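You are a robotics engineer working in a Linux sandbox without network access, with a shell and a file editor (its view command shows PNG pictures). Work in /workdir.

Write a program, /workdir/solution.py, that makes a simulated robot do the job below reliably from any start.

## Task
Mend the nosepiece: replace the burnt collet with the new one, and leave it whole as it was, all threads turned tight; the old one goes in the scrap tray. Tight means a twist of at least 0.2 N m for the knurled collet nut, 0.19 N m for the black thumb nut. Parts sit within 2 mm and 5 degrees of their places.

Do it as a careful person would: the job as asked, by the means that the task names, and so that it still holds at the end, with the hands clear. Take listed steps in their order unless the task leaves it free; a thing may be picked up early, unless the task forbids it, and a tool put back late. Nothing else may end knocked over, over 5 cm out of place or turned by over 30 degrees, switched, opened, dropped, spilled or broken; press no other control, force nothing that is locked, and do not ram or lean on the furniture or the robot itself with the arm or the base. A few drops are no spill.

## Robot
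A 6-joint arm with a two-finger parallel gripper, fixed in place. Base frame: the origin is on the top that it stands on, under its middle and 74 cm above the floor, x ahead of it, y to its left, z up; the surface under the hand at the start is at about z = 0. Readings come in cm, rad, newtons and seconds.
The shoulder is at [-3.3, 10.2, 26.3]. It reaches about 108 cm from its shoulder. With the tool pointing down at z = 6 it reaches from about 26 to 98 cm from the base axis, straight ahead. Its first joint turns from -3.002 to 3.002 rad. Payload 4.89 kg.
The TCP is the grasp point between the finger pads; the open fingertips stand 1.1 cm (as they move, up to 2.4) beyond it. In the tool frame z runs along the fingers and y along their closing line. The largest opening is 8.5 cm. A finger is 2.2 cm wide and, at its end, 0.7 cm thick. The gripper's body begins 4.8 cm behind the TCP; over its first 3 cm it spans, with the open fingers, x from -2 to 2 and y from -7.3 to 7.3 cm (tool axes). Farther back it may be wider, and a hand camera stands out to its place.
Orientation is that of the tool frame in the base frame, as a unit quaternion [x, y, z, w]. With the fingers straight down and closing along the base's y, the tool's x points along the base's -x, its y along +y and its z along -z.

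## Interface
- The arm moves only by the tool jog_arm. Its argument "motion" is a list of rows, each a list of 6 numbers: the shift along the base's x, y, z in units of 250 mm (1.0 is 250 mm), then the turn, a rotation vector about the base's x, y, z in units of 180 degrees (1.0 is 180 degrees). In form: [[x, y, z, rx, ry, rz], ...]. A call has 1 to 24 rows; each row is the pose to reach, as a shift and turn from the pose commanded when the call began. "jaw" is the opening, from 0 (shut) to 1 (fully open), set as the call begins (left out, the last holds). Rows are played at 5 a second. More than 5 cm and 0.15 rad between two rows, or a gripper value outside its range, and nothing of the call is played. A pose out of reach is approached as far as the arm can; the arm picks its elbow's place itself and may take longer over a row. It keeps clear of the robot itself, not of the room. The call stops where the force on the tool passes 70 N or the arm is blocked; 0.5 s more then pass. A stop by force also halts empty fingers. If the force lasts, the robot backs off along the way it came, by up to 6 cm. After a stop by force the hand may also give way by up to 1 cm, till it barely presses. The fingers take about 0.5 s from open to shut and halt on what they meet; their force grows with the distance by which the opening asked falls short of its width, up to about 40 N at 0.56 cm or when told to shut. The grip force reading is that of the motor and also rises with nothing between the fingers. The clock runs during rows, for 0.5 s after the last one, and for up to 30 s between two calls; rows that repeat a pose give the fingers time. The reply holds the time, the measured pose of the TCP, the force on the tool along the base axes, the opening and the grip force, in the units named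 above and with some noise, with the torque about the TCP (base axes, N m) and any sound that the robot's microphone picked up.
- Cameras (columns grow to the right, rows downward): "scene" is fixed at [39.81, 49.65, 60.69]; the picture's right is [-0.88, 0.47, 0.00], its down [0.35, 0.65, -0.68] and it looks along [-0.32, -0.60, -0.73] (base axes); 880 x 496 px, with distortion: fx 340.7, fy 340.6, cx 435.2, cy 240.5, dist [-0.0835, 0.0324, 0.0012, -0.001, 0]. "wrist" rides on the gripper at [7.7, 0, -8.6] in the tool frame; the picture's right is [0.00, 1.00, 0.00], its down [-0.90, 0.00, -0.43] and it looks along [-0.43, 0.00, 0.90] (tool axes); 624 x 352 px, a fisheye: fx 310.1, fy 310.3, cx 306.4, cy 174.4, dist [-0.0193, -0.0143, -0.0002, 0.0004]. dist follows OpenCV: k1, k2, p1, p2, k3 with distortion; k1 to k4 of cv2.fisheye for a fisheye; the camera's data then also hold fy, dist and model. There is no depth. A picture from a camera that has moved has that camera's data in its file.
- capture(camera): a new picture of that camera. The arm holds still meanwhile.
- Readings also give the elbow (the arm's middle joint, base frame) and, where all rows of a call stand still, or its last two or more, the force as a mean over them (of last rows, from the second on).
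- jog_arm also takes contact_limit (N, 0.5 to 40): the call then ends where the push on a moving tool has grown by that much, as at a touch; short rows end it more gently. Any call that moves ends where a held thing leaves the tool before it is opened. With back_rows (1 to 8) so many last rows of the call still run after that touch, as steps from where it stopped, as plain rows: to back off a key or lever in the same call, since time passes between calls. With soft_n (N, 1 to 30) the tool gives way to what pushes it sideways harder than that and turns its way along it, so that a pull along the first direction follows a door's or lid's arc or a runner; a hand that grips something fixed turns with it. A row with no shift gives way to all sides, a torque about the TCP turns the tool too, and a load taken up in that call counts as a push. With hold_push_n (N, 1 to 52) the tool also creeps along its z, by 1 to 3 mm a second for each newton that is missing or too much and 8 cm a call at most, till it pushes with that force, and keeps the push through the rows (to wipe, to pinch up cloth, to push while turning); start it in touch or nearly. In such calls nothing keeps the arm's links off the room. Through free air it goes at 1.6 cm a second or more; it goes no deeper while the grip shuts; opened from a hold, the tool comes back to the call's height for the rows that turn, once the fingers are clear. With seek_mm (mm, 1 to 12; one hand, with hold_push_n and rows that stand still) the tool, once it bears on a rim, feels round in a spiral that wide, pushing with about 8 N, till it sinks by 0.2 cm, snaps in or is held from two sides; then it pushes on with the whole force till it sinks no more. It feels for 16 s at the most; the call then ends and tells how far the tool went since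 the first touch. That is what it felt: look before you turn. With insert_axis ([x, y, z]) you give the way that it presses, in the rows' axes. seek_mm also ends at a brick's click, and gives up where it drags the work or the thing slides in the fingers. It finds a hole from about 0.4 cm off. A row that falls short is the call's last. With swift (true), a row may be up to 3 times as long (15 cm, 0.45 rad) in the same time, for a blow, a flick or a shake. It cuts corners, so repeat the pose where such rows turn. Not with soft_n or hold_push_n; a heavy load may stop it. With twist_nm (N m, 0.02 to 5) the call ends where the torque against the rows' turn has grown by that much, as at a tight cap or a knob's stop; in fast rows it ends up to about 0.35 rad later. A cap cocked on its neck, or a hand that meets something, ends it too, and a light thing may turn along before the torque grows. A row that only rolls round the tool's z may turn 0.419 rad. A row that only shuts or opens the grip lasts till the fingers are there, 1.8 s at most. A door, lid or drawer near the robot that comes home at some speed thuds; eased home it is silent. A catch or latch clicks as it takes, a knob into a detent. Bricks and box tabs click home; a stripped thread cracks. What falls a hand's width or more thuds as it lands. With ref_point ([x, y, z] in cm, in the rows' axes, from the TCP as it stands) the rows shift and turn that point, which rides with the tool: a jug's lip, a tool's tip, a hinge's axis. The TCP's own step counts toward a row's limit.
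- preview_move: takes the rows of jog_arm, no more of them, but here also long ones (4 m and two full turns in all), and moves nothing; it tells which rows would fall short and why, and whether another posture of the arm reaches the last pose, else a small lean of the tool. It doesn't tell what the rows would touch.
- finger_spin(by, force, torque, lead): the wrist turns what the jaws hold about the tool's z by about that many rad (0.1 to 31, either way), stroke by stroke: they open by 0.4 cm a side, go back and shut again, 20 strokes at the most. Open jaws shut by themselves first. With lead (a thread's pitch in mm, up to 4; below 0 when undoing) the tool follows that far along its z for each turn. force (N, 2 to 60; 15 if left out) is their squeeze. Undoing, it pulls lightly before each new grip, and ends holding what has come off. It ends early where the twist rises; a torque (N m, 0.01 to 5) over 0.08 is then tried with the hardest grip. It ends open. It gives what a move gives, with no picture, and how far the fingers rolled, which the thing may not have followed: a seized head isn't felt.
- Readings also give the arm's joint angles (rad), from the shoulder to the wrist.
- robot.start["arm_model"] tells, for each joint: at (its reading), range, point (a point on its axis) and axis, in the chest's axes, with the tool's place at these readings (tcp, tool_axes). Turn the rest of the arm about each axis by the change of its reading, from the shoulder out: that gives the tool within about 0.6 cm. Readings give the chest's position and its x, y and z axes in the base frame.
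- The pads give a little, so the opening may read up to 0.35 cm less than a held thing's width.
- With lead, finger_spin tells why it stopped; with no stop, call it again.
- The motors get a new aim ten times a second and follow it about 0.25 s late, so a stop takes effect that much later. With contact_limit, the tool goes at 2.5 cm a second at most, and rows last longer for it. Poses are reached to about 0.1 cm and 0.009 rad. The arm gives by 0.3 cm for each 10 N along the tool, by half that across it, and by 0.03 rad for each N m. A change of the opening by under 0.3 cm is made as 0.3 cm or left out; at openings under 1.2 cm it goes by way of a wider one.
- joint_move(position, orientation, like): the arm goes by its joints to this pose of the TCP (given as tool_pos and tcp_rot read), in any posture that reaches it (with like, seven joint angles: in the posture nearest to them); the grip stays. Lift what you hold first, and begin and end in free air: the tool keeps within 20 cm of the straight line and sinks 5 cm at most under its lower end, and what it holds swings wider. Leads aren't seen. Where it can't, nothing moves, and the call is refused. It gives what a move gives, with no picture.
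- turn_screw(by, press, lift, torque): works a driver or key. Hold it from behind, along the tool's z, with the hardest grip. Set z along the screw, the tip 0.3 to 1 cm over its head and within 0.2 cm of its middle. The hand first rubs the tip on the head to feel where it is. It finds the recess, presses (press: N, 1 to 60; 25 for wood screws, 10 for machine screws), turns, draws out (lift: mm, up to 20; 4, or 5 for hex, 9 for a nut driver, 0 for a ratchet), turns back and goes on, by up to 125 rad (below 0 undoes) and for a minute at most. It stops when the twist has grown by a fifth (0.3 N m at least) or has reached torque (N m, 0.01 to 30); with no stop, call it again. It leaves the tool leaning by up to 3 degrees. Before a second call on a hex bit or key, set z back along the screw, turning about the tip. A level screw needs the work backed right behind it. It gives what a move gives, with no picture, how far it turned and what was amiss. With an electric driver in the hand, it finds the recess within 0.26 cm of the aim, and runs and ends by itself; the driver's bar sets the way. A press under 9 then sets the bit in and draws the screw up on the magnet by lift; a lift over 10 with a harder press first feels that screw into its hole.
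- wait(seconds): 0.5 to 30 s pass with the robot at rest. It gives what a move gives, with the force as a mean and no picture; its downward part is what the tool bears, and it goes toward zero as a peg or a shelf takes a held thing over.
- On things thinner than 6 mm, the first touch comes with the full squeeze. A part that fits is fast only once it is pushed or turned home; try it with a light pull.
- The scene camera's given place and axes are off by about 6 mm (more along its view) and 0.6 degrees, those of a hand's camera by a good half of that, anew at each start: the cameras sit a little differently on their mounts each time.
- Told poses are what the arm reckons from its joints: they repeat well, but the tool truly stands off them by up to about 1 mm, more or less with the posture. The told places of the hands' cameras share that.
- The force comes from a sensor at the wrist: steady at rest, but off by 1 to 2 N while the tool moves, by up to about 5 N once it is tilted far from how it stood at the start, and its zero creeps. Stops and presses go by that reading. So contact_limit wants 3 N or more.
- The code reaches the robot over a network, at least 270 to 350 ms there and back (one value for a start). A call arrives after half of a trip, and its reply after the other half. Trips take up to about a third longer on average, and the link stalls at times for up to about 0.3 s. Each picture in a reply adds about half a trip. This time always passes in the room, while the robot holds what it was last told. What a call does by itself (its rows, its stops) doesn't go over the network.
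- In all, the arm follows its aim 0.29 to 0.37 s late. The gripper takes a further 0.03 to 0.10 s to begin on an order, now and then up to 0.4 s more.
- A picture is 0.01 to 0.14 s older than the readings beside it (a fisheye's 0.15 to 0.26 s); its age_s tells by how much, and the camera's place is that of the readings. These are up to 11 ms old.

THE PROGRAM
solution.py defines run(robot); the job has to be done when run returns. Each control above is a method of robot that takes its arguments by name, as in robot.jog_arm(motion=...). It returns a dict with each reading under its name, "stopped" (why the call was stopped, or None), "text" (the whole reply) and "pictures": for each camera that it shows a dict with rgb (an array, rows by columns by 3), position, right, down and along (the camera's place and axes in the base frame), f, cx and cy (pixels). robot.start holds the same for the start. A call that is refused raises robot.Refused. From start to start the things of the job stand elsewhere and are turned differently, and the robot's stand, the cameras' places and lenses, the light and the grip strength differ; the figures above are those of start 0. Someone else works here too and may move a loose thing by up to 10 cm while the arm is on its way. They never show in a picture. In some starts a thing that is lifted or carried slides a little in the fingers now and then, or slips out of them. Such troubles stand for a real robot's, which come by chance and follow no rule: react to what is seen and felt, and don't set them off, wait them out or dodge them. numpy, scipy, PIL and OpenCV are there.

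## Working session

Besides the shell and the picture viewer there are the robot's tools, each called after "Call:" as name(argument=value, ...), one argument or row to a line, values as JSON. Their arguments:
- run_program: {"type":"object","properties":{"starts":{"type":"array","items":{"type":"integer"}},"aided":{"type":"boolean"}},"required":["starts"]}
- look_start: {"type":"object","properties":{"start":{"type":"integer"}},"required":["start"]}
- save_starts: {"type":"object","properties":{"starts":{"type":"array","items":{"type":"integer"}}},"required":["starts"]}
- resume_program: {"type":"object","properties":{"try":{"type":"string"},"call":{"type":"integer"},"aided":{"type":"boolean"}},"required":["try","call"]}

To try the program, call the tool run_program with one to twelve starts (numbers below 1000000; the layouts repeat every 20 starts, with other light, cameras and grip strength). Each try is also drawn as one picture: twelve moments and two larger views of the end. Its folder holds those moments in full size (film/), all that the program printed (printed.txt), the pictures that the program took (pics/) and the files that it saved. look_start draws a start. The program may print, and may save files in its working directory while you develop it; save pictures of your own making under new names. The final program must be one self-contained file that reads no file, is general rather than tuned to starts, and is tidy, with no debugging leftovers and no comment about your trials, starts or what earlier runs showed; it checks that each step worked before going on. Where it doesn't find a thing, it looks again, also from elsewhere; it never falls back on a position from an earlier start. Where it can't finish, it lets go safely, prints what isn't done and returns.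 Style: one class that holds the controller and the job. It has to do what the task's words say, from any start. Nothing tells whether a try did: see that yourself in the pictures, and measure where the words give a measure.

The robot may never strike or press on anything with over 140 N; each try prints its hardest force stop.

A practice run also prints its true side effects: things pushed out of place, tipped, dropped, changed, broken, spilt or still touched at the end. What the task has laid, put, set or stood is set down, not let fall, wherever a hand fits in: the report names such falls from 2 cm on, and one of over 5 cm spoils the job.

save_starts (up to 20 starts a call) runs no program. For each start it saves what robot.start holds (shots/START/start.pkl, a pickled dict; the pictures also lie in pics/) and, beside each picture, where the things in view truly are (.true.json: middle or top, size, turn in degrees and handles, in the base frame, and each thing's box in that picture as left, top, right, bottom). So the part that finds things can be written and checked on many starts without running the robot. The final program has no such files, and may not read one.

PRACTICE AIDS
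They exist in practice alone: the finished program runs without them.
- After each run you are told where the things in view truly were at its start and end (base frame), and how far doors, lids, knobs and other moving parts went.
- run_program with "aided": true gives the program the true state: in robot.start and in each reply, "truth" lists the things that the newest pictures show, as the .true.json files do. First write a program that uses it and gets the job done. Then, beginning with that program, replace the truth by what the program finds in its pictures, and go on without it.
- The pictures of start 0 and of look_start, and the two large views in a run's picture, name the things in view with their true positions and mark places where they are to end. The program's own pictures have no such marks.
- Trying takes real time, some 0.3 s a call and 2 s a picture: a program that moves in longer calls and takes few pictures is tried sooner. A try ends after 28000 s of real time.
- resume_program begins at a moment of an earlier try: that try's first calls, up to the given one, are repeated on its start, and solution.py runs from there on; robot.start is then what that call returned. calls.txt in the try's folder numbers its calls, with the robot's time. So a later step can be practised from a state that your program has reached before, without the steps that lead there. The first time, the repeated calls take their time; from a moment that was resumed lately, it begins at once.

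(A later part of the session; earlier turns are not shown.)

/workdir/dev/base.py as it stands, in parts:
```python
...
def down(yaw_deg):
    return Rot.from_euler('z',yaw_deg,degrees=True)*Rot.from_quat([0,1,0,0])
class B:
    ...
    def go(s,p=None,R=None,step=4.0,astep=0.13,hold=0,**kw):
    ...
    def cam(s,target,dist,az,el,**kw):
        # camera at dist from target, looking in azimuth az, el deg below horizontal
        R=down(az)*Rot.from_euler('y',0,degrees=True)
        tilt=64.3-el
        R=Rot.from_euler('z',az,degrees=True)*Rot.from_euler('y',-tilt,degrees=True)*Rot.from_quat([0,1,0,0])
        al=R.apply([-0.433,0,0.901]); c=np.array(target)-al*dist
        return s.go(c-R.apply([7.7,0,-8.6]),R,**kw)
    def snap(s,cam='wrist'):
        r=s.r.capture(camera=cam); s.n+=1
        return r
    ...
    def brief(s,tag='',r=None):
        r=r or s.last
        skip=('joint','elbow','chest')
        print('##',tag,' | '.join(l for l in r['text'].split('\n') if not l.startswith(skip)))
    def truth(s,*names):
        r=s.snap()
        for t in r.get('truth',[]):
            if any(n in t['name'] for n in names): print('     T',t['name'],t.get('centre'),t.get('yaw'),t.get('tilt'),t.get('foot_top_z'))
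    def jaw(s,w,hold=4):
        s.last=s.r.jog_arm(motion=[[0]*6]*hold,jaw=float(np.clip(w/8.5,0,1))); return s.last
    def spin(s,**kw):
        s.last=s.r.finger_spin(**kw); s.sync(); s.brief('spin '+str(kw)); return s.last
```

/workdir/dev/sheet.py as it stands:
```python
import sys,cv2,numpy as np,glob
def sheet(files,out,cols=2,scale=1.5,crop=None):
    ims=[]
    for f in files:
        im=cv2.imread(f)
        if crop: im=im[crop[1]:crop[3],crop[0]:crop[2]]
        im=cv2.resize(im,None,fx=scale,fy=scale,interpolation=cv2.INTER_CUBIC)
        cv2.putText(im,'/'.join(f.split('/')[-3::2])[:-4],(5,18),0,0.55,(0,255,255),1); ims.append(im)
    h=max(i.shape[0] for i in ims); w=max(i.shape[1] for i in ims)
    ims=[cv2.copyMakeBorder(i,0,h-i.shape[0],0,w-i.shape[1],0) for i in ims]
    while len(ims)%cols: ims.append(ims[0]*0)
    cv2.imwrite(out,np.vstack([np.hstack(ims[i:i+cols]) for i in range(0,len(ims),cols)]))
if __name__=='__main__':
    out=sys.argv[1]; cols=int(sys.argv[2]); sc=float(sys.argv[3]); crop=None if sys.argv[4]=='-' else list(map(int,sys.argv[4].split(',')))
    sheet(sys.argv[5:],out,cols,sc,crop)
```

Call:
run_program(
  starts=[0],
  aided=true,
)

```text
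start 0: the program ran to its end; ended at 198 s after 42 calls; force stops 0; side effects: none; picture: runs/004_start0/film.png
truly, at the start (base frame, cm): new collet middle [73.3, 19.8, 2.0], turned 127.0 degrees; aluminium foot middle [75.0, 10.0, 7.6], turned -180.0 degrees; knurled collet nut middle [75.0, 10.0, 5.1], turned -180.0 degrees; black thumb nut middle [79.8, 10.0, 8.6], turned -180.0 degrees; black thumb nut middle [70.2, 10.0, 8.6], turned -180.0 degrees; gun scrap top [51.2, -3.4, 0.4], turned -152.0 degrees
truly, at the end (base frame, cm): new collet middle [73.3, 19.8, 2.0], turned 127.0 degrees; aluminium foot middle [75.0, 10.0, 7.6], turned 180.0 degrees; knurled collet nut middle [75.0, 10.0, 5.1], turned -180.0 degrees; black thumb nut middle [79.8, 10.0, 8.6], turned -180.0 degrees; black thumb nut middle [70.2, 10.0, 9.0], turned -1.0 degrees; burnt collet middle [75.0, 10.0, 5.6], turned -180.0 degrees; gun scrap top [51.2, -3.4, 0.4], turned -152.0 degrees; white collet holder middle [55.0, 12.0, 1.1], turned 180.0 degrees; scrap tray middle [51.2, -3.4, 1.5], turned -152.0 degrees; leaflet middle [93.1, -22.4, 13.3], turned -172.0 degrees
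.12] | wrist_torque: [-0.02, 0.02, -0.01] | gripper_width: 4.16 | grip_force: 0.0
## closed clock: 56.1 | tool_pos: [70.27, 9.92, 10.78] | tcp_rot: [-0.706, 0.708, 0.0, 0.002] | contact_force: [2.5, 1.5, 1.0] | mean force: [2.37, 1.17, 1.16] | wrist_torque: [-0.1, -0.25, -0.03] | gripper_width: 2.59 | grip_force: 40.0
## open clock: 62.8 | tool_pos: [70.17, 9.97, 10.66] | tcp_rot: [0.0, 1.0, 0.0, 0.0] | contact_force: [0.4, 0.0, 0.0] | mean force: [0.45, -0.08, 0.12] | wrist_torque: [-0.01, 0.07, 0.0] | gripper_width: 4.19 | grip_force: 0.1
## spin {'by': -3.14, 'lead': -1.25, 'torque': 0.6} clock: 86.2 | tool_pos: [70.29, 10.04, 10.76] | tcp_rot: [0.002, 1.0, 0.001, 0.001] | contact_force: [0.2, 0.0, 0.0] | mean force: [-0.26, -0.1, -0.15] | wrist_torque: [-0.01, 0.05, 0.0] | gripper_width: 3.89 | grip_force: 0.1 | fingers rolled: -3.142 | strokes: 3
dict_keys(['stopped', 'text', 'clock', 'tool_pos', 'tcp_rot', 'contact_force', 'mean force', 'wrist_torque', 'gripper_width', 'grip_force', 'joint angles', 'elbow', 'chest position', 'chest axes', 'fingers rolled', 'strokes', 'truth', 'pictures'])
     T black thumb nut [79.8, 10.0, 8.6] -180.0 0 [7.5, 9.7]
     T black thumb nut [70.2, 10.0, 8.7] 0.0 0 [7.6, 9.8]
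## spin {'by': -6.28, 'lead': -1.25} clock: 123.4 | tool_pos: [70.25, 10.02, 10.9] | tcp_rot: [0.003, 1.0, 0.004, 0.003] | contact_force: [0.0, 0.2, 0.3] | mean force: [0.22, 0.11, 0.19] | wrist_torque: [-0.03, 0.01, 0.0] | gripper_width: 3.89 | grip_force: 0.0 | fingers rolled: -6.283 | strokes: 4
     T black thumb nut [79.8, 10.0, 8.6] -180.0 0 [7.5, 9.7]
     T black thumb nut [70.2, 10.0, 8.8] -1.0 0 [7.7, 9.9]
## spin {'by': -6.28, 'lead': -1.25} clock: 160.4 | tool_pos: [70.22, 10.01, 11.0] | tcp_rot: [0.007, 1.0, 0.008, 0.003] | contact_force: [0.1, 0.3, 0.0] | mean force: [0.15, 0.03, 0.17] | wrist_torque: [-0.05, 0.03, -0.01] | gripper_width: 3.89 | grip_force: 0.0 | fingers rolled: -6.283 | strokes: 4
     T black thumb nut [79.8, 10.0, 8.6] -180.0 0 [7.5, 9.7]
     T black thumb nut [70.2, 10.0, 8.9] -1.0 0 [7.8, 10.0]
## spin {'by': -6.28, 'lead': -1.25} clock: 197.8 | tool_pos: [70.3, 9.99, 11.09] | tcp_rot: [0.008, 1.0, 0.011, 0.007] | contact_force: [-0.3, 0.4, -0.2] | mean force: [-0.1, 0.34, -0.14] | wrist_torque: [-0.06, -0.04, -0.03] | gripper_width: 3.89 | grip_force: 0.1 | fingers rolled: -6.283 | strokes: 4
     T black thumb nut [79.8, 10.0, 8.6] -180.0 0 [7.5, 9.7]
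     T black thumb nut [70.2, 10.0, 9.0] -1.0 0 [7.9, 10.1]
```

```bash
cd /workdir; head -22 runs/004_start0/printed.txt | cut -c1-330; cat runs/004_start0/calls.txt | tail -22; ls runs/004_start0/pics/*wrist.png
```

```text
## above clock: 5.2 | tool_pos: [61.98, 25.0, 4.02] | tcp_rot: [-0.001, 1.0, 0.0, 0.0] | contact_force: [-0.4, 0.0, -0.1] | mean force: [0.28, 0.22, -0.39] | wrist_torque: [-0.02, -0.06, 0.02] | gripper_width: 0.0 | grip_force: 31.8
stopped stopped in row 10: the force on the tool changed by as much as was asked; the commanded pose now lies on the row's line, as far along as the tool got
## touch 0 clock: 8.6 | tool_pos: [62.01, 24.98, 2.45] | tcp_rot: [-0.001, 1.0, 0.0, 0.0] | contact_force: [0.2, 0.0, 0.6] | wrist_torque: [-0.01, 0.0, 0.0] | gripper_width: 0.0 | grip_force: 32.2 | stopped in row 10: the force on the tool changed by as much as was asked; the commanded pose now lies on the row's line, as far alo
##  clock: 10.0 | tool_pos: [62.0, 24.98, 2.45] | tcp_rot: [-0.001, 1.0, 0.0, 0.0] | contact_force: [-0.1, 0.2, 0.4] | mean force: [0.08, 0.19, 0.34] | wrist_torque: [-0.04, -0.05, 0.01] | gripper_width: 0.0 | grip_force: 31.6
## above clock: 11.8 | tool_pos: [61.99, 25.02, 4.0] | tcp_rot: [-0.001, 1.0, 0.0, 0.0] | contact_force: [0.0, 0.5, -0.6] | mean force: [-0.11, 0.12, -0.55] | wrist_torque: [-0.07, 0.01, 0.0] | gripper_width: 1.21 | grip_force: 0.0
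stopped stopped in row 10: the force on the tool changed by as much as was asked; the commanded pose now lies on the row's line, as far along as the tool got
## touch 1.2 clock: 15.2 | tool_pos: [61.97, 25.02, 2.48] | tcp_rot: [-0.001, 1.0, 0.0, 0.0] | contact_force: [-0.3, 0.2, 0.6] | wrist_torque: [-0.05, -0.07, 0.0] | gripper_width: 1.21 | grip_force: 0.1 | stopped in row 10: the force on the tool changed by as much as was asked; the commanded pose now lies on the row's line, as f
##  clock: 16.5 | tool_pos: [61.97, 25.02, 2.48] | tcp_rot: [-0.001, 1.0, 0.0, 0.0] | contact_force: [0.0, 0.0, 0.8] | mean force: [-0.22, 0.14, 0.59] | wrist_torque: [-0.02, -0.04, -0.01] | gripper_width: 1.21 | grip_force: 0.1
## above clock: 18.3 | tool_pos: [62.03, 24.96, 3.97] | tcp_rot: [-0.001, 1.0, 0.0, 0.0] | contact_force: [0.2, -0.1, -0.3] | mean force: [-0.1, 0.09, -0.2] | wrist_torque: [0.0, 0.03, -0.03] | gripper_width: 3.01 | grip_force: 0.0
stopped stopped in row 11: the force on the tool changed by as much as was asked; the commanded pose now lies on the row's line, as far along as the tool got
## touch 3.0 clock: 21.8 | tool_pos: [62.04, 24.94, 2.41] | tcp_rot: [-0.001, 1.0, 0.0, 0.0] | contact_force: [0.2, 0.2, 0.6] | wrist_torque: [-0.06, 0.02, 0.0] | gripper_width: 3.01 | grip_force: 0.1 | stopped in row 11: the force on the tool changed by as much as was asked; the commanded pose now lies on the row's line, as far
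##  clock: 23.1 | tool_pos: [62.04, 24.94, 2.41] | tcp_rot: [-0.001, 1.0, 0.0, 0.0] | contact_force: [0.4, 0.4, 0.3] | mean force: [0.24, 0.19, 0.66] | wrist_torque: [-0.08, 0.02, 0.01] | gripper_width: 3.01 | grip_force: 0.1
## above clock: 24.9 | tool_pos: [61.97, 25.1, 3.96] | tcp_rot: [-0.001, 1.0, 0.0, 0.0] | contact_force: [0.0, -0.3, 0.3] | mean force: [-0.23, -0.25, 0.01] | wrist_torque: [0.03, -0.01, -0.02] | gripper_width: 4.48 | grip_force: 0.1
stopped stopped in row 11: the force on the tool changed by as much as was asked; the commanded pose now lies on the row's line, as far along as the tool got
## touch 4.5 clock: 28.5 | tool_pos: [61.98, 25.11, 2.23] | tcp_rot: [-0.001, 1.0, 0.0, 0.0] | contact_force: [0.1, -0.4, 0.6] | wrist_torque: [0.06, 0.02, 0.0] | gripper_width: 4.48 | grip_force: 0.1 | stopped in row 11: the force on the tool changed by as much as was asked; the commanded pose now lies on the row's line, as far
##  clock: 29.9 | tool_pos: [61.98, 25.11, 2.24] | tcp_rot: [-0.001, 1.0, 0.0, 0.0] | contact_force: [0.4, 0.1, 0.4] | mean force: [0.22, -0.13, 0.4] | wrist_torque: [-0.02, 0.04, -0.01] | gripper_width: 4.48 | grip_force: 0.0
## above clock: 31.7 | tool_pos: [62.0, 24.99, 4.0] | tcp_rot: [-0.001, 1.0, 0.0, 0.0] | contact_force: [0.4, 0.2, -0.2] | mean force: [0.24, 0.04, -0.38] | wrist_torque: [-0.03, 0.07, -0.02] | gripper_width: 8.48 | grip_force: 0.1
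stopped stopped in row 17: the force on the tool changed by as much as was asked; the commanded pose now lies on the row's line, as far along as the tool got
## touch 8.5 clock: 36.4 | tool_pos: [62.01, 25.0, 1.13] | tcp_rot: [-0.001, 1.0, 0.0, 0.0] | contact_force: [0.1, 0.2, 0.7] | wrist_torque: [-0.04, -0.04, 0.01] | gripper_width: 8.51 | grip_force: 0.3 | stopped in row 17: the force on the tool changed by as much as was asked; the commanded pose now lies on the row's line, as fa
##  clock: 37.8 | tool_pos: [62.01, 25.0, 1.13] | tcp_rot: [-0.001, 1.0, 0.0, 0.0] | contact_force: [0.3, 0.0, 0.1] | mean force: [-0.18, 0.09, 0.31] | wrist_torque: [0.01, -0.02, 0.0] | gripper_width: 8.48 | grip_force: 0.0
     T black thumb nut [79.8, 10.0, 8.6] -180.0 0 [7.5, 9.7]
     T black thumb nut [70.2, 10.0, 8.6] -180.0 0 [7.5, 9.7]
21 37.8 s wait
22 39.5 s jog_arm
23 41.5 s jog_arm
24 41.8 s capture
25 44.0 s jog_arm
26 44.3 s capture
27 46.9 s jog_arm
28 47.2 s capture
29 49.4 s jog_arm
30 53.6 s jog_arm
31 56.1 s jog_arm
32 56.5 s capture
33 58.6 s jog_arm
34 62.8 s jog_arm
35 86.2 s finger_spin
36 86.5 s capture
37 123.4 s finger_spin
38 123.8 s capture
39 160.4 s finger_spin
40 160.7 s capture
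41 197.8 s finger_spin
42 198.2 s capture
runs/004_start0/pics/000_wrist.png
runs/004_start0/pics/004_wrist.png
runs/004_start0/pics/009_wrist.png
runs/004_start0/pics/014_wrist.png
runs/004_start0/pics/019_wrist.png
runs/004_start0/pics/024_wrist.png
runs/004_start0/pics/030_wrist.png
runs/004_start0/pics/033_wrist.png
runs/004_start0/pics/035_wrist.png
runs/004_start0/pics/041_wrist.png
runs/004_start0/pics/047_wrist.png
runs/004_start0/pics/050_wrist.png
runs/004_start0/pics/053_wrist.png
runs/004_start0/pics/056_wrist.png
```

View /workdir/runs/004_start0/film.png

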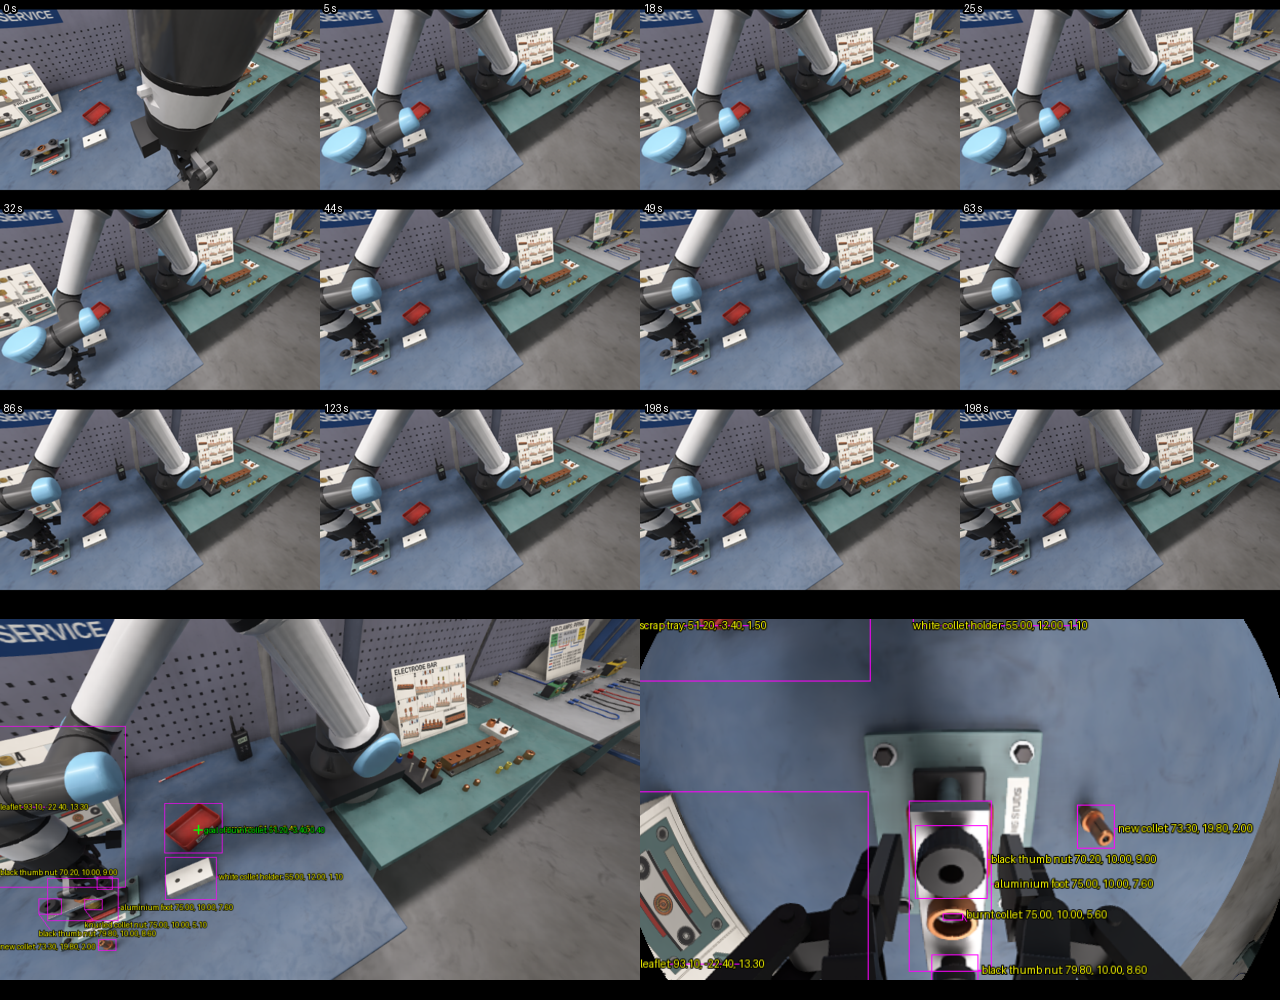

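```bash
cd /workdir; sed -n 23,28p runs/004_start0/printed.txt | cut -c1-330; cat dev/base.py > solution.py; cat >> solution.py <<'EOF'
def run(robot):
    b=B(robot)
    for i in range(6):
        r=b.spin(by=-6.28,lead=-1.25); b.truth('thumb')
        if r['gripper_width']<3: break
    b.go(b.p+[0,0,3],hold=2); b.brief(); b.truth('thumb')
    b.go([62,25,14],down(0),hold=2); b.truth('thumb')
    b.go([62,25,4.5]);  b.go([62,25,2.5],step=0.2,contact_limit=4); b.brief('down'); b.truth('thumb')
    b.jaw(4.2); b.truth('thumb'); b.go([62,25,15]); 
    b.cam([70.2,10,8],18,-90,40); b.snap()
    b.cam([70.2,10,8],18,-90,80); b.snap()
    b.go([62,25,15]); b.cam([62,25,1],17,-90,45); b.snap()
EOF
```

```text
## at nut clock: 44.0 | tool_pos: [70.16, 9.95, 10.71] | tcp_rot: [-0.001, 1.0, 0.0, 0.0] | contact_force: [0.2, -0.1, 0.0] | mean force: [0.28, 0.0, -0.16] | wrist_torque: [0.0, 0.03, 0.01] | gripper_width: 4.25 | grip_force: 0.1
## closed clock: 46.9 | tool_pos: [70.16, 10.02, 10.74] | tcp_rot: [-0.001, 1.0, 0.001, 0.0] | contact_force: [0.3, 2.9, 0.3] | mean force: [0.15, 2.16, 0.65] | wrist_torque: [-0.01, 0.02, 0.01] | gripper_width: 2.59 | grip_force: 39.9
## open clock: 53.6 | tool_pos: [70.12, 9.93, 10.71] | tcp_rot: [0.707, -0.707, 0.0, 0.001] | contact_force: [0.1, 0.1, -0.1] | mean force: [0.14, 0.05, 0.12] | wrist_torque: [-0.02, 0.02, -0.01] | gripper_width: 4.16 | grip_force: 0.0
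## closed clock: 56.1 | tool_pos: [70.27, 9.92, 10.78] | tcp_rot: [-0.706, 0.708, 0.0, 0.002] | contact_force: [2.5, 1.5, 1.0] | mean force: [2.37, 1.17, 1.16] | wrist_torque: [-0.1, -0.25, -0.03] | gripper_width: 2.59 | grip_force: 40.0
## open clock: 62.8 | tool_pos: [70.17, 9.97, 10.66] | tcp_rot: [0.0, 1.0, 0.0, 0.0] | contact_force: [0.4, 0.0, 0.0] | mean force: [0.45, -0.08, 0.12] | wrist_torque: [-0.01, 0.07, 0.0] | gripper_width: 4.19 | grip_force: 0.1
## spin {'by': -3.14, 'lead': -1.25, 'torque': 0.6} clock: 86.2 | tool_pos: [70.29, 10.04, 10.76] | tcp_rot: [0.002, 1.0, 0.001, 0.001] | contact_force: [0.2, 0.0, 0.0] | mean force: [-0.26, -0.1, -0.15] | wrist_torque: [-0.01, 0.05, 0.0] | gripper_width: 3.89 | grip_force: 0.1 | fingers rolled: -3.142 | strokes: 3
```

Call:
resume_program(
  try="runs/004_start0",
  call=42,
  aided=true,
)

```text
start 0: the program ran to its end; ended at 288 s after 21 calls; force stops 0; side effects: none; picture: runs/005_start0/film.png
truly, at the start (base frame, cm): new collet middle [73.3, 19.8, 2.0], turned 127.0 degrees; aluminium foot middle [75.0, 10.0, 7.6], turned -180.0 degrees; knurled collet nut middle [75.0, 10.0, 5.1], turned -180.0 degrees; black thumb nut middle [79.8, 10.0, 8.6], turned -180.0 degrees; black thumb nut middle [70.2, 10.0, 8.6], turned -180.0 degrees; gun scrap top [51.2, -3.4, 0.4], turned -152.0 degrees
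truly, at the end (base frame, cm): new collet middle [73.3, 19.8, 2.0], turned 127.0 degrees; aluminium foot middle [75.0, 10.0, 7.6], turned 180.0 degrees; black thumb nut middle [79.8, 10.0, 8.6], turned -180.0 degrees; black thumb nut middle [61.9, 25.0, 1.1], turned -178.0 degrees; gun scrap top [51.2, -3.4, 0.4], turned -152.0 degrees; white collet holder middle [55.0, 12.0, 1.1], turned 180.0 degrees; scrap tray middle [51.2, -3.4, 1.5], turned -152.0 degrees
## spin {'by': -6.28, 'lead': -1.25} clock: 236.2 | tool_pos: [70.28, 9.95, 11.2] | tcp_rot: [0.005, 1.0, 0.018, 0.007] | contact_force: [-0.1, 0.0, -0.6] | mean force: [0.18, 0.05, -0.51] | wrist_torque: [-0.02, -0.01, -0.01] | gripper_width: 3.89 | grip_force: 0.0 | fingers rolled: -6.283 | strokes: 4
     T black thumb nut [79.8, 10.0, 8.6] -180.0 0 [7.5, 9.7]
     T black thumb nut [70.2, 10.0, 9.2] 0.0 0 [8.1, 10.3]
## spin {'by': -6.28, 'lead': -1.25} clock: 259.1 | tool_pos: [70.28, 9.97, 11.75] | tcp_rot: [0.964, -0.266, -0.002, -0.015] | contact_force: [0.3, 0.3, -0.6] | wrist_torque: [-0.07, 0.04, -0.01] | gripper_width: 2.59 | grip_force: 40.4 | fingers rolled: -5.76 | strokes: 3 | stopped: it has come off its thread and is still held
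     T black thumb nut [79.8, 10.0, 8.6] -180.0 0 [7.5, 9.7]
     T black thumb nut [70.2, 10.0, 9.8] -29.0 2 [8.6, 10.9]
##  clock: 261.2 | tool_pos: [70.27, 9.97, 14.78] | tcp_rot: [0.964, -0.266, -0.002, -0.015] | contact_force: [0.0, 0.0, -0.9] | mean force: [-0.21, -0.11, -0.49] | wrist_torque: [-0.01, 0.01, -0.02] | gripper_width: 2.59 | grip_force: 39.7
     T black thumb nut [79.8, 10.0, 8.6] -180.0 0 [7.5, 9.7]
     T black thumb nut [70.2, 10.0, 12.8] -29.0 2 [11.6, 13.9]
     T black thumb nut [79.8, 10.0, 8.6] -180.0 0 [7.5, 9.7]
     T black thumb nut [61.9, 25.0, 12.0] -178.0 2 [10.9, 13.2]
stopped stopped in row 9: the force on the tool changed by as much as was asked; the commanded pose now lies on the row's line, as far along as the tool got
## down clock: 272.1 | tool_pos: [61.98, 25.0, 3.11] | tcp_rot: [-0.003, 1.0, 0.001, 0.001] | contact_force: [0.1, 0.0, 0.3] | wrist_torque: [-0.02, -0.02, -0.01] | gripper_width: 2.59 | grip_force: 40.1 | stopped in row 9: the force on the tool changed by as much as was asked; the commanded pose now lies on the row's line, as far along as the tool got
     T black thumb nut [79.8, 10.0, 8.6] -180.0 0 [7.5, 9.7]
     T black thumb nut [61.9, 25.0, 1.1] -178.0 2 [0.0, 2.3]
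     T black thumb nut [79.8, 10.0, 8.6] -180.0 0 [7.5, 9.7]
     T black thumb nut [61.9, 25.0, 1.1] -178.0 0 [0.0, 2.2]
```

```bash
cd /workdir; ls runs; cat runs/005*/printed.txt | cut -c1-600
```

```text
002_start1
003_start0
004_start0
005_start0
## spin {'by': -6.28, 'lead': -1.25} clock: 236.2 | tool_pos: [70.28, 9.95, 11.2] | tcp_rot: [0.005, 1.0, 0.018, 0.007] | contact_force: [-0.1, 0.0, -0.6] | mean force: [0.18, 0.05, -0.51] | wrist_torque: [-0.02, -0.01, -0.01] | gripper_width: 3.89 | grip_force: 0.0 | fingers rolled: -6.283 | strokes: 4
     T black thumb nut [79.8, 10.0, 8.6] -180.0 0 [7.5, 9.7]
     T black thumb nut [70.2, 10.0, 9.2] 0.0 0 [8.1, 10.3]
## spin {'by': -6.28, 'lead': -1.25} clock: 259.1 | tool_pos: [70.28, 9.97, 11.75] | tcp_rot: [0.964, -0.266, -0.002, -0.015] | contact_force: [0.3, 0.3, -0.6] | wrist_torque: [-0.07, 0.04, -0.01] | gripper_width: 2.59 | grip_force: 40.4 | fingers rolled: -5.76 | strokes: 3 | stopped: it has come off its thread and is still held
     T black thumb nut [79.8, 10.0, 8.6] -180.0 0 [7.5, 9.7]
     T black thumb nut [70.2, 10.0, 9.8] -29.0 2 [8.6, 10.9]
##  clock: 261.2 | tool_pos: [70.27, 9.97, 14.78] | tcp_rot: [0.964, -0.266, -0.002, -0.015] | contact_force: [0.0, 0.0, -0.9] | mean force: [-0.21, -0.11, -0.49] | wrist_torque: [-0.01, 0.01, -0.02] | gripper_width: 2.59 | grip_force: 39.7
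     T black thumb nut [79.8, 10.0, 8.6] -180.0 0 [7.5, 9.7]
     T black thumb nut [70.2, 10.0, 12.8] -29.0 2 [11.6, 13.9]
     T black thumb nut [79.8, 10.0, 8.6] -180.0 0 [7.5, 9.7]
     T black thumb nut [61.9, 25.0, 12.0] -178.0 2 [10.9, 13.2]
stopped stopped in row 9: the force on the tool changed by as much as was asked; the commanded pose now lies on the row's line, as far along as the tool got
## down clock: 272.1 | tool_pos: [61.98, 25.0, 3.11] | tcp_rot: [-0.003, 1.0, 0.001, 0.001] | contact_force: [0.1, 0.0, 0.3] | wrist_torque: [-0.02, -0.02, -0.01] | gripper_width: 2.59 | grip_force: 40.1 | stopped in row 9: the force on the tool changed by as much as was asked; the commanded pose now lies on the row's line, as far along as the tool got
     T black thumb nut [79.8, 10.0, 8.6] -180.0 0 [7.5, 9.7]
     T black thumb nut [61.9, 25.0, 1.1] -178.0 2 [0.0, 2.3]
     T black thumb nut [79.8, 10.0, 8.6] -180.0 0 [7.5, 9.7]
     T black thumb nut [61.9, 25.0, 1.1] -178.0 0 [0.0, 2.2]
```

```bash
cd /workdir; ls runs/005*/pics/*wrist.png | wc -l; python3 dev/sheet.py viz/a.png 2 1.6 - $(ls runs/005*/pics/*wrist.png | tail -8)
```

```text
10
```

View /workdir/viz/a.png

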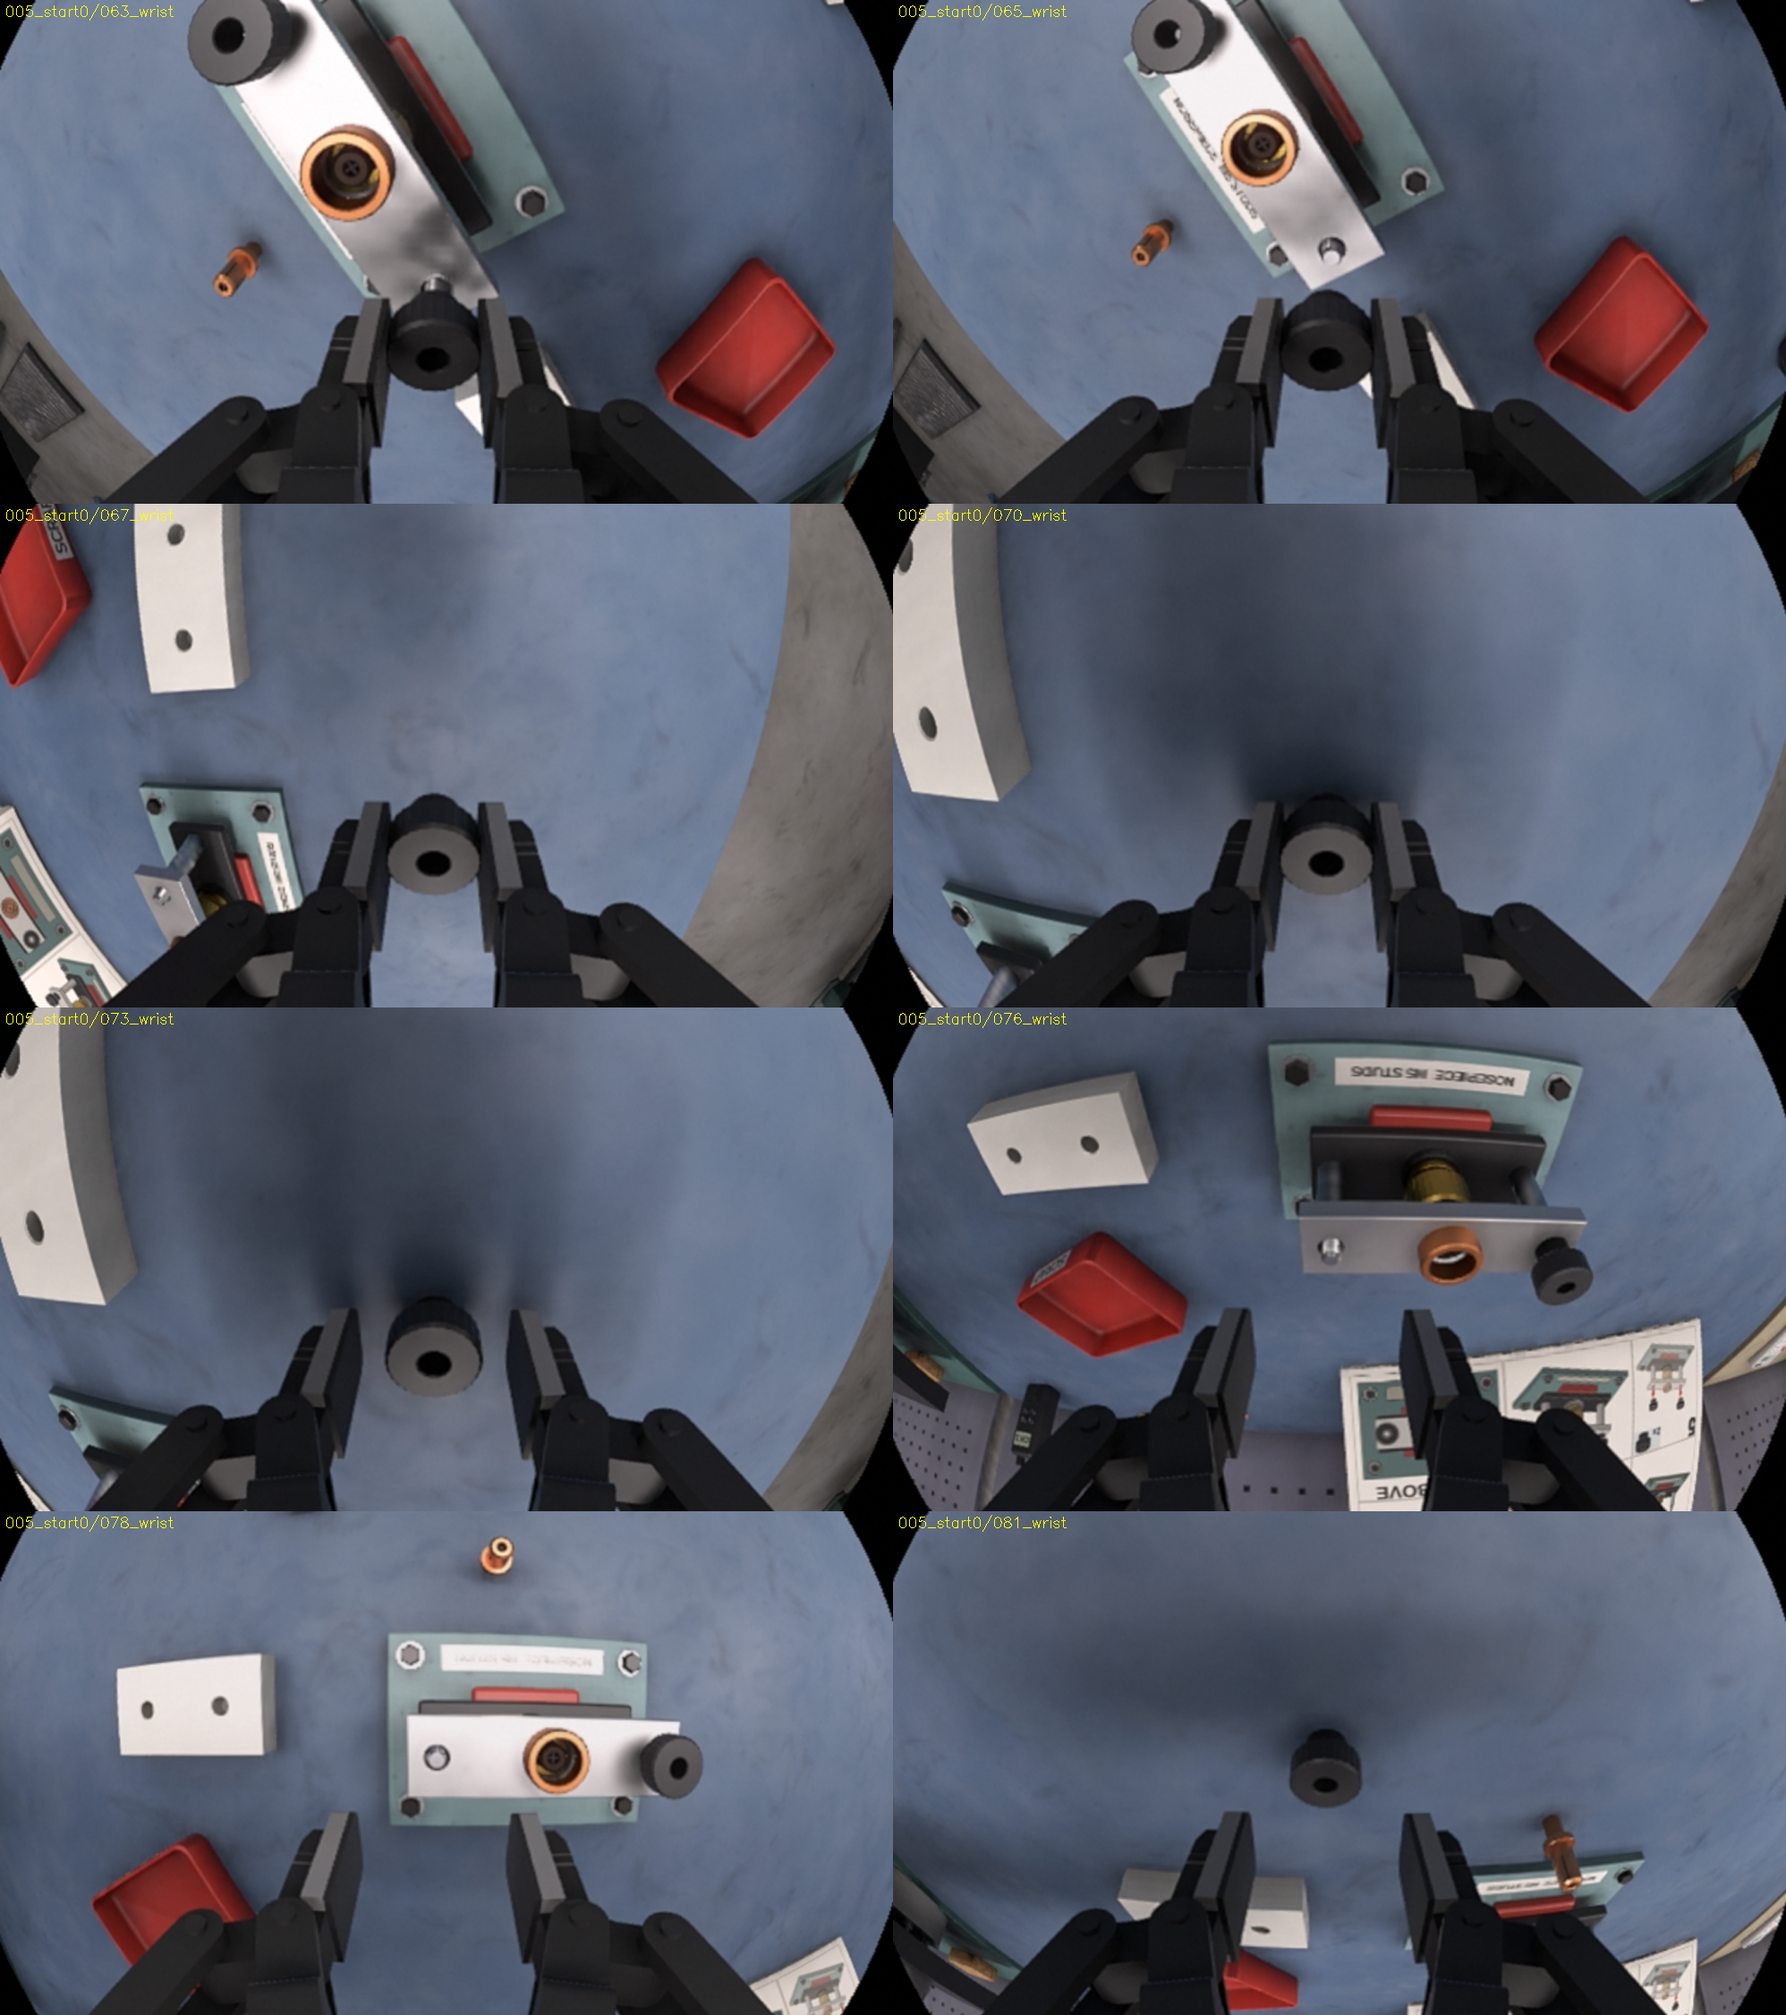

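```bash
cd /workdir; cat >> dev/base.py <<'EOF'
    def q6(s): return s.last['joint angles'][6]
    def roll(s,ang,dz=0.0,step=0.41,hold=0,**kw):
        n=max(1,int(np.ceil(abs(ang)/step)))
        rows=[[0,0,dz*(i+1)/n/25,0,0,ang*(i+1)/n/np.pi] for i in range(n)]
        rows+=[rows[-1]]*hold
        q0=s.q6()
        s.last=s.r.jog_arm(motion=rows,**kw)
        f=1.0
        if s.last['stopped']: f=np.clip((q0-s.q6())/ang,0,1)
        s.p=s.p+[0,0,dz*f]; s.R=Rot.from_euler('z',ang*f)*s.R
        return s.last
    def undo(s,w,lead=0.125,lim=2.7,first=True):
        for k in range(10):
            s.roll(s.q6()-lim,jaw=(w+1.0)/8.5); s.brief('back')
            s.jaw(0,1); s.brief('shut')
            if k==0 and first:
                for i in range(8):
                    s.roll(0.03,hold=3); s.brief('  creep')
            a=s.q6()+lim
            s.roll(a,dz=a/6.283*lead); s.brief('turn')
            s.go(s.p+[0,0,0.3],hold=3); s.brief('pull')
            s.truth('nut')
            if s.last['mean force'][2]>-2: return
            s.go(s.p-[0,0,0.3])
            s.jaw(w+1.0,1); s.brief('open')
EOF
cat dev/base.py > solution.py; cat >> solution.py <<'EOF'
def run(robot):
    b=B(robot)
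    b.go([68,20,16],down(0)); b.go([79.8,10,15],jaw=3.8/8.5); b.go([79.8,10,10.7],hold=2); b.brief()
    b.undo(2.6)
    b.go(b.p+[0,0,3]); b.go([67,26,13]); b.truth('thumb')
    b.go([67,26,4.5]);  b.go([67,26,2.5],step=0.2,contact_limit=4); b.brief('down'); b.jaw(4.2,1); b.go(b.p+[0,0,12]); b.truth('thumb')
EOF
```

```text
(no output)
```

Call:
resume_program(
  try="runs/005_start0",
  call=62,
  aided=true,
)

```text
start 0: the program ran to its end; ended at 414 s after 66 calls; force stops 0; side effects: none; picture: runs/006_start0/film.png
truly, at the start (base frame, cm): new collet middle [73.3, 19.8, 2.0], turned 127.0 degrees; aluminium foot middle [75.0, 10.0, 7.6], turned -180.0 degrees; knurled collet nut middle [75.0, 10.0, 5.1], turned -180.0 degrees; black thumb nut middle [79.8, 10.0, 8.6], turned -180.0 degrees; black thumb nut middle [70.2, 10.0, 8.6], turned -180.0 degrees; gun scrap top [51.2, -3.4, 0.4], turned -152.0 degrees
truly, at the end (base frame, cm): new collet middle [73.3, 19.8, 2.0], turned 127.0 degrees; aluminium foot middle [75.0, 10.0, 7.6], turned -180.0 degrees; knurled collet nut middle [75.0, 10.0, 5.1], turned -180.0 degrees; black thumb nut middle [67.0, 25.8, 1.1], turned -172.0 degrees; black thumb nut middle [61.9, 25.0, 1.1], turned -178.0 degrees; burnt collet middle [75.0, 10.0, 5.6], turned -180.0 degrees; gun scrap top [51.2, -3.4, 0.4], turned -152.0 degrees; white collet holder middle [55.0, 12.0, 1.1], turned 180.0 degrees; scrap tray middle [51.2, -3.4, 1.5], turned -152.0 degrees
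5
## pull clock: 387.5 | tool_pos: [79.82, 10.07, 11.34] | tcp_rot: [0.971, -0.239, -0.002, -0.001] | contact_force: [0.7, 4.2, -5.8] | mean force: [0.47, 4.52, -5.59] | wrist_torque: [0.19, -0.11, -0.01] | gripper_width: 2.56 | grip_force: 39.8
     T knurled collet nut [75.0, 10.0, 5.1] -180.0 0 [4.2, 6.0]
     T black thumb nut [79.8, 10.0, 9.2] -122.0 0 [8.1, 10.3]
     T black thumb nut [61.9, 25.0, 1.1] -178.0 0 [0.0, 2.2]
## open clock: 390.9 | tool_pos: [79.82, 10.07, 11.33] | tcp_rot: [0.972, -0.237, -0.002, -0.001] | contact_force: [0.1, -0.2, 0.0] | mean force: [-0.07, 0.34, 0.02] | wrist_torque: [0.0, 0.0, -0.02] | gripper_width: 3.64 | grip_force: 0.1
## back clock: 394.7 | tool_pos: [79.8, 9.93, 11.28] | tcp_rot: [0.982, 0.19, -0.003, 0.0] | contact_force: [0.7, 0.1, -0.1] | wrist_torque: [-0.03, 0.08, -0.01] | gripper_width: 3.64 | grip_force: 0.0
## shut clock: 396.1 | tool_pos: [79.78, 9.98, 11.32] | tcp_rot: [0.981, 0.192, -0.003, 0.0] | contact_force: [-0.1, 2.8, 0.2] | mean force: [0.21, 1.79, 0.1] | wrist_torque: [0.0, 0.14, 0.01] | gripper_width: 2.56 | grip_force: 40.2
## turn clock: 399.9 | tool_pos: [79.79, 10.01, 11.4] | tcp_rot: [0.971, -0.241, -0.002, -0.002] | contact_force: [-0.8, 2.9, 0.3] | wrist_torque: [0.0, 0.01, 0.0] | gripper_width: 2.56 | grip_force: 39.7
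## pull clock: 401.7 | tool_pos: [79.81, 9.9, 11.72] | tcp_rot: [0.971, -0.241, -0.003, 0.002] | contact_force: [0.7, 0.0, -0.2] | mean force: [0.43, 0.3, -0.34] | wrist_torque: [-0.01, 0.13, -0.01] | gripper_width: 2.56 | grip_force: 39.7
     T knurled collet nut [75.0, 10.0, 5.1] -180.0 0 [4.2, 6.0]
     T black thumb nut [79.8, 9.8, 9.6] -172.0 0 [8.5, 10.8]
     T black thumb nut [61.9, 25.0, 1.1] -178.0 0 [0.0, 2.2]
     T black thumb nut [67.0, 25.8, 10.9] -172.0 0 [9.8, 12.0]
     T black thumb nut [61.9, 25.0, 1.1] -178.0 0 [0.0, 2.2]
stopped stopped in row 9: the force on the tool changed by as much as was asked; the commanded pose now lies on the row's line, as far along as the tool got
## down clock: 410.3 | tool_pos: [67.02, 25.95, 3.18] | tcp_rot: [0.971, -0.241, -0.003, 0.001] | contact_force: [0.7, -0.4, 1.0] | wrist_torque: [0.04, 0.09, 0.01] | gripper_width: 2.56 | grip_force: 40.3 | stopped in row 9: the force on the tool changed by as much as was asked; the commanded pose now lies on the row's line, as far along as the tool got
     T black thumb nut [67.0, 25.8, 1.1] -172.0 0 [0.0, 2.2]
     T black thumb nut [61.9, 25.0, 1.1] -178.0 0 [0.0, 2.2]
```

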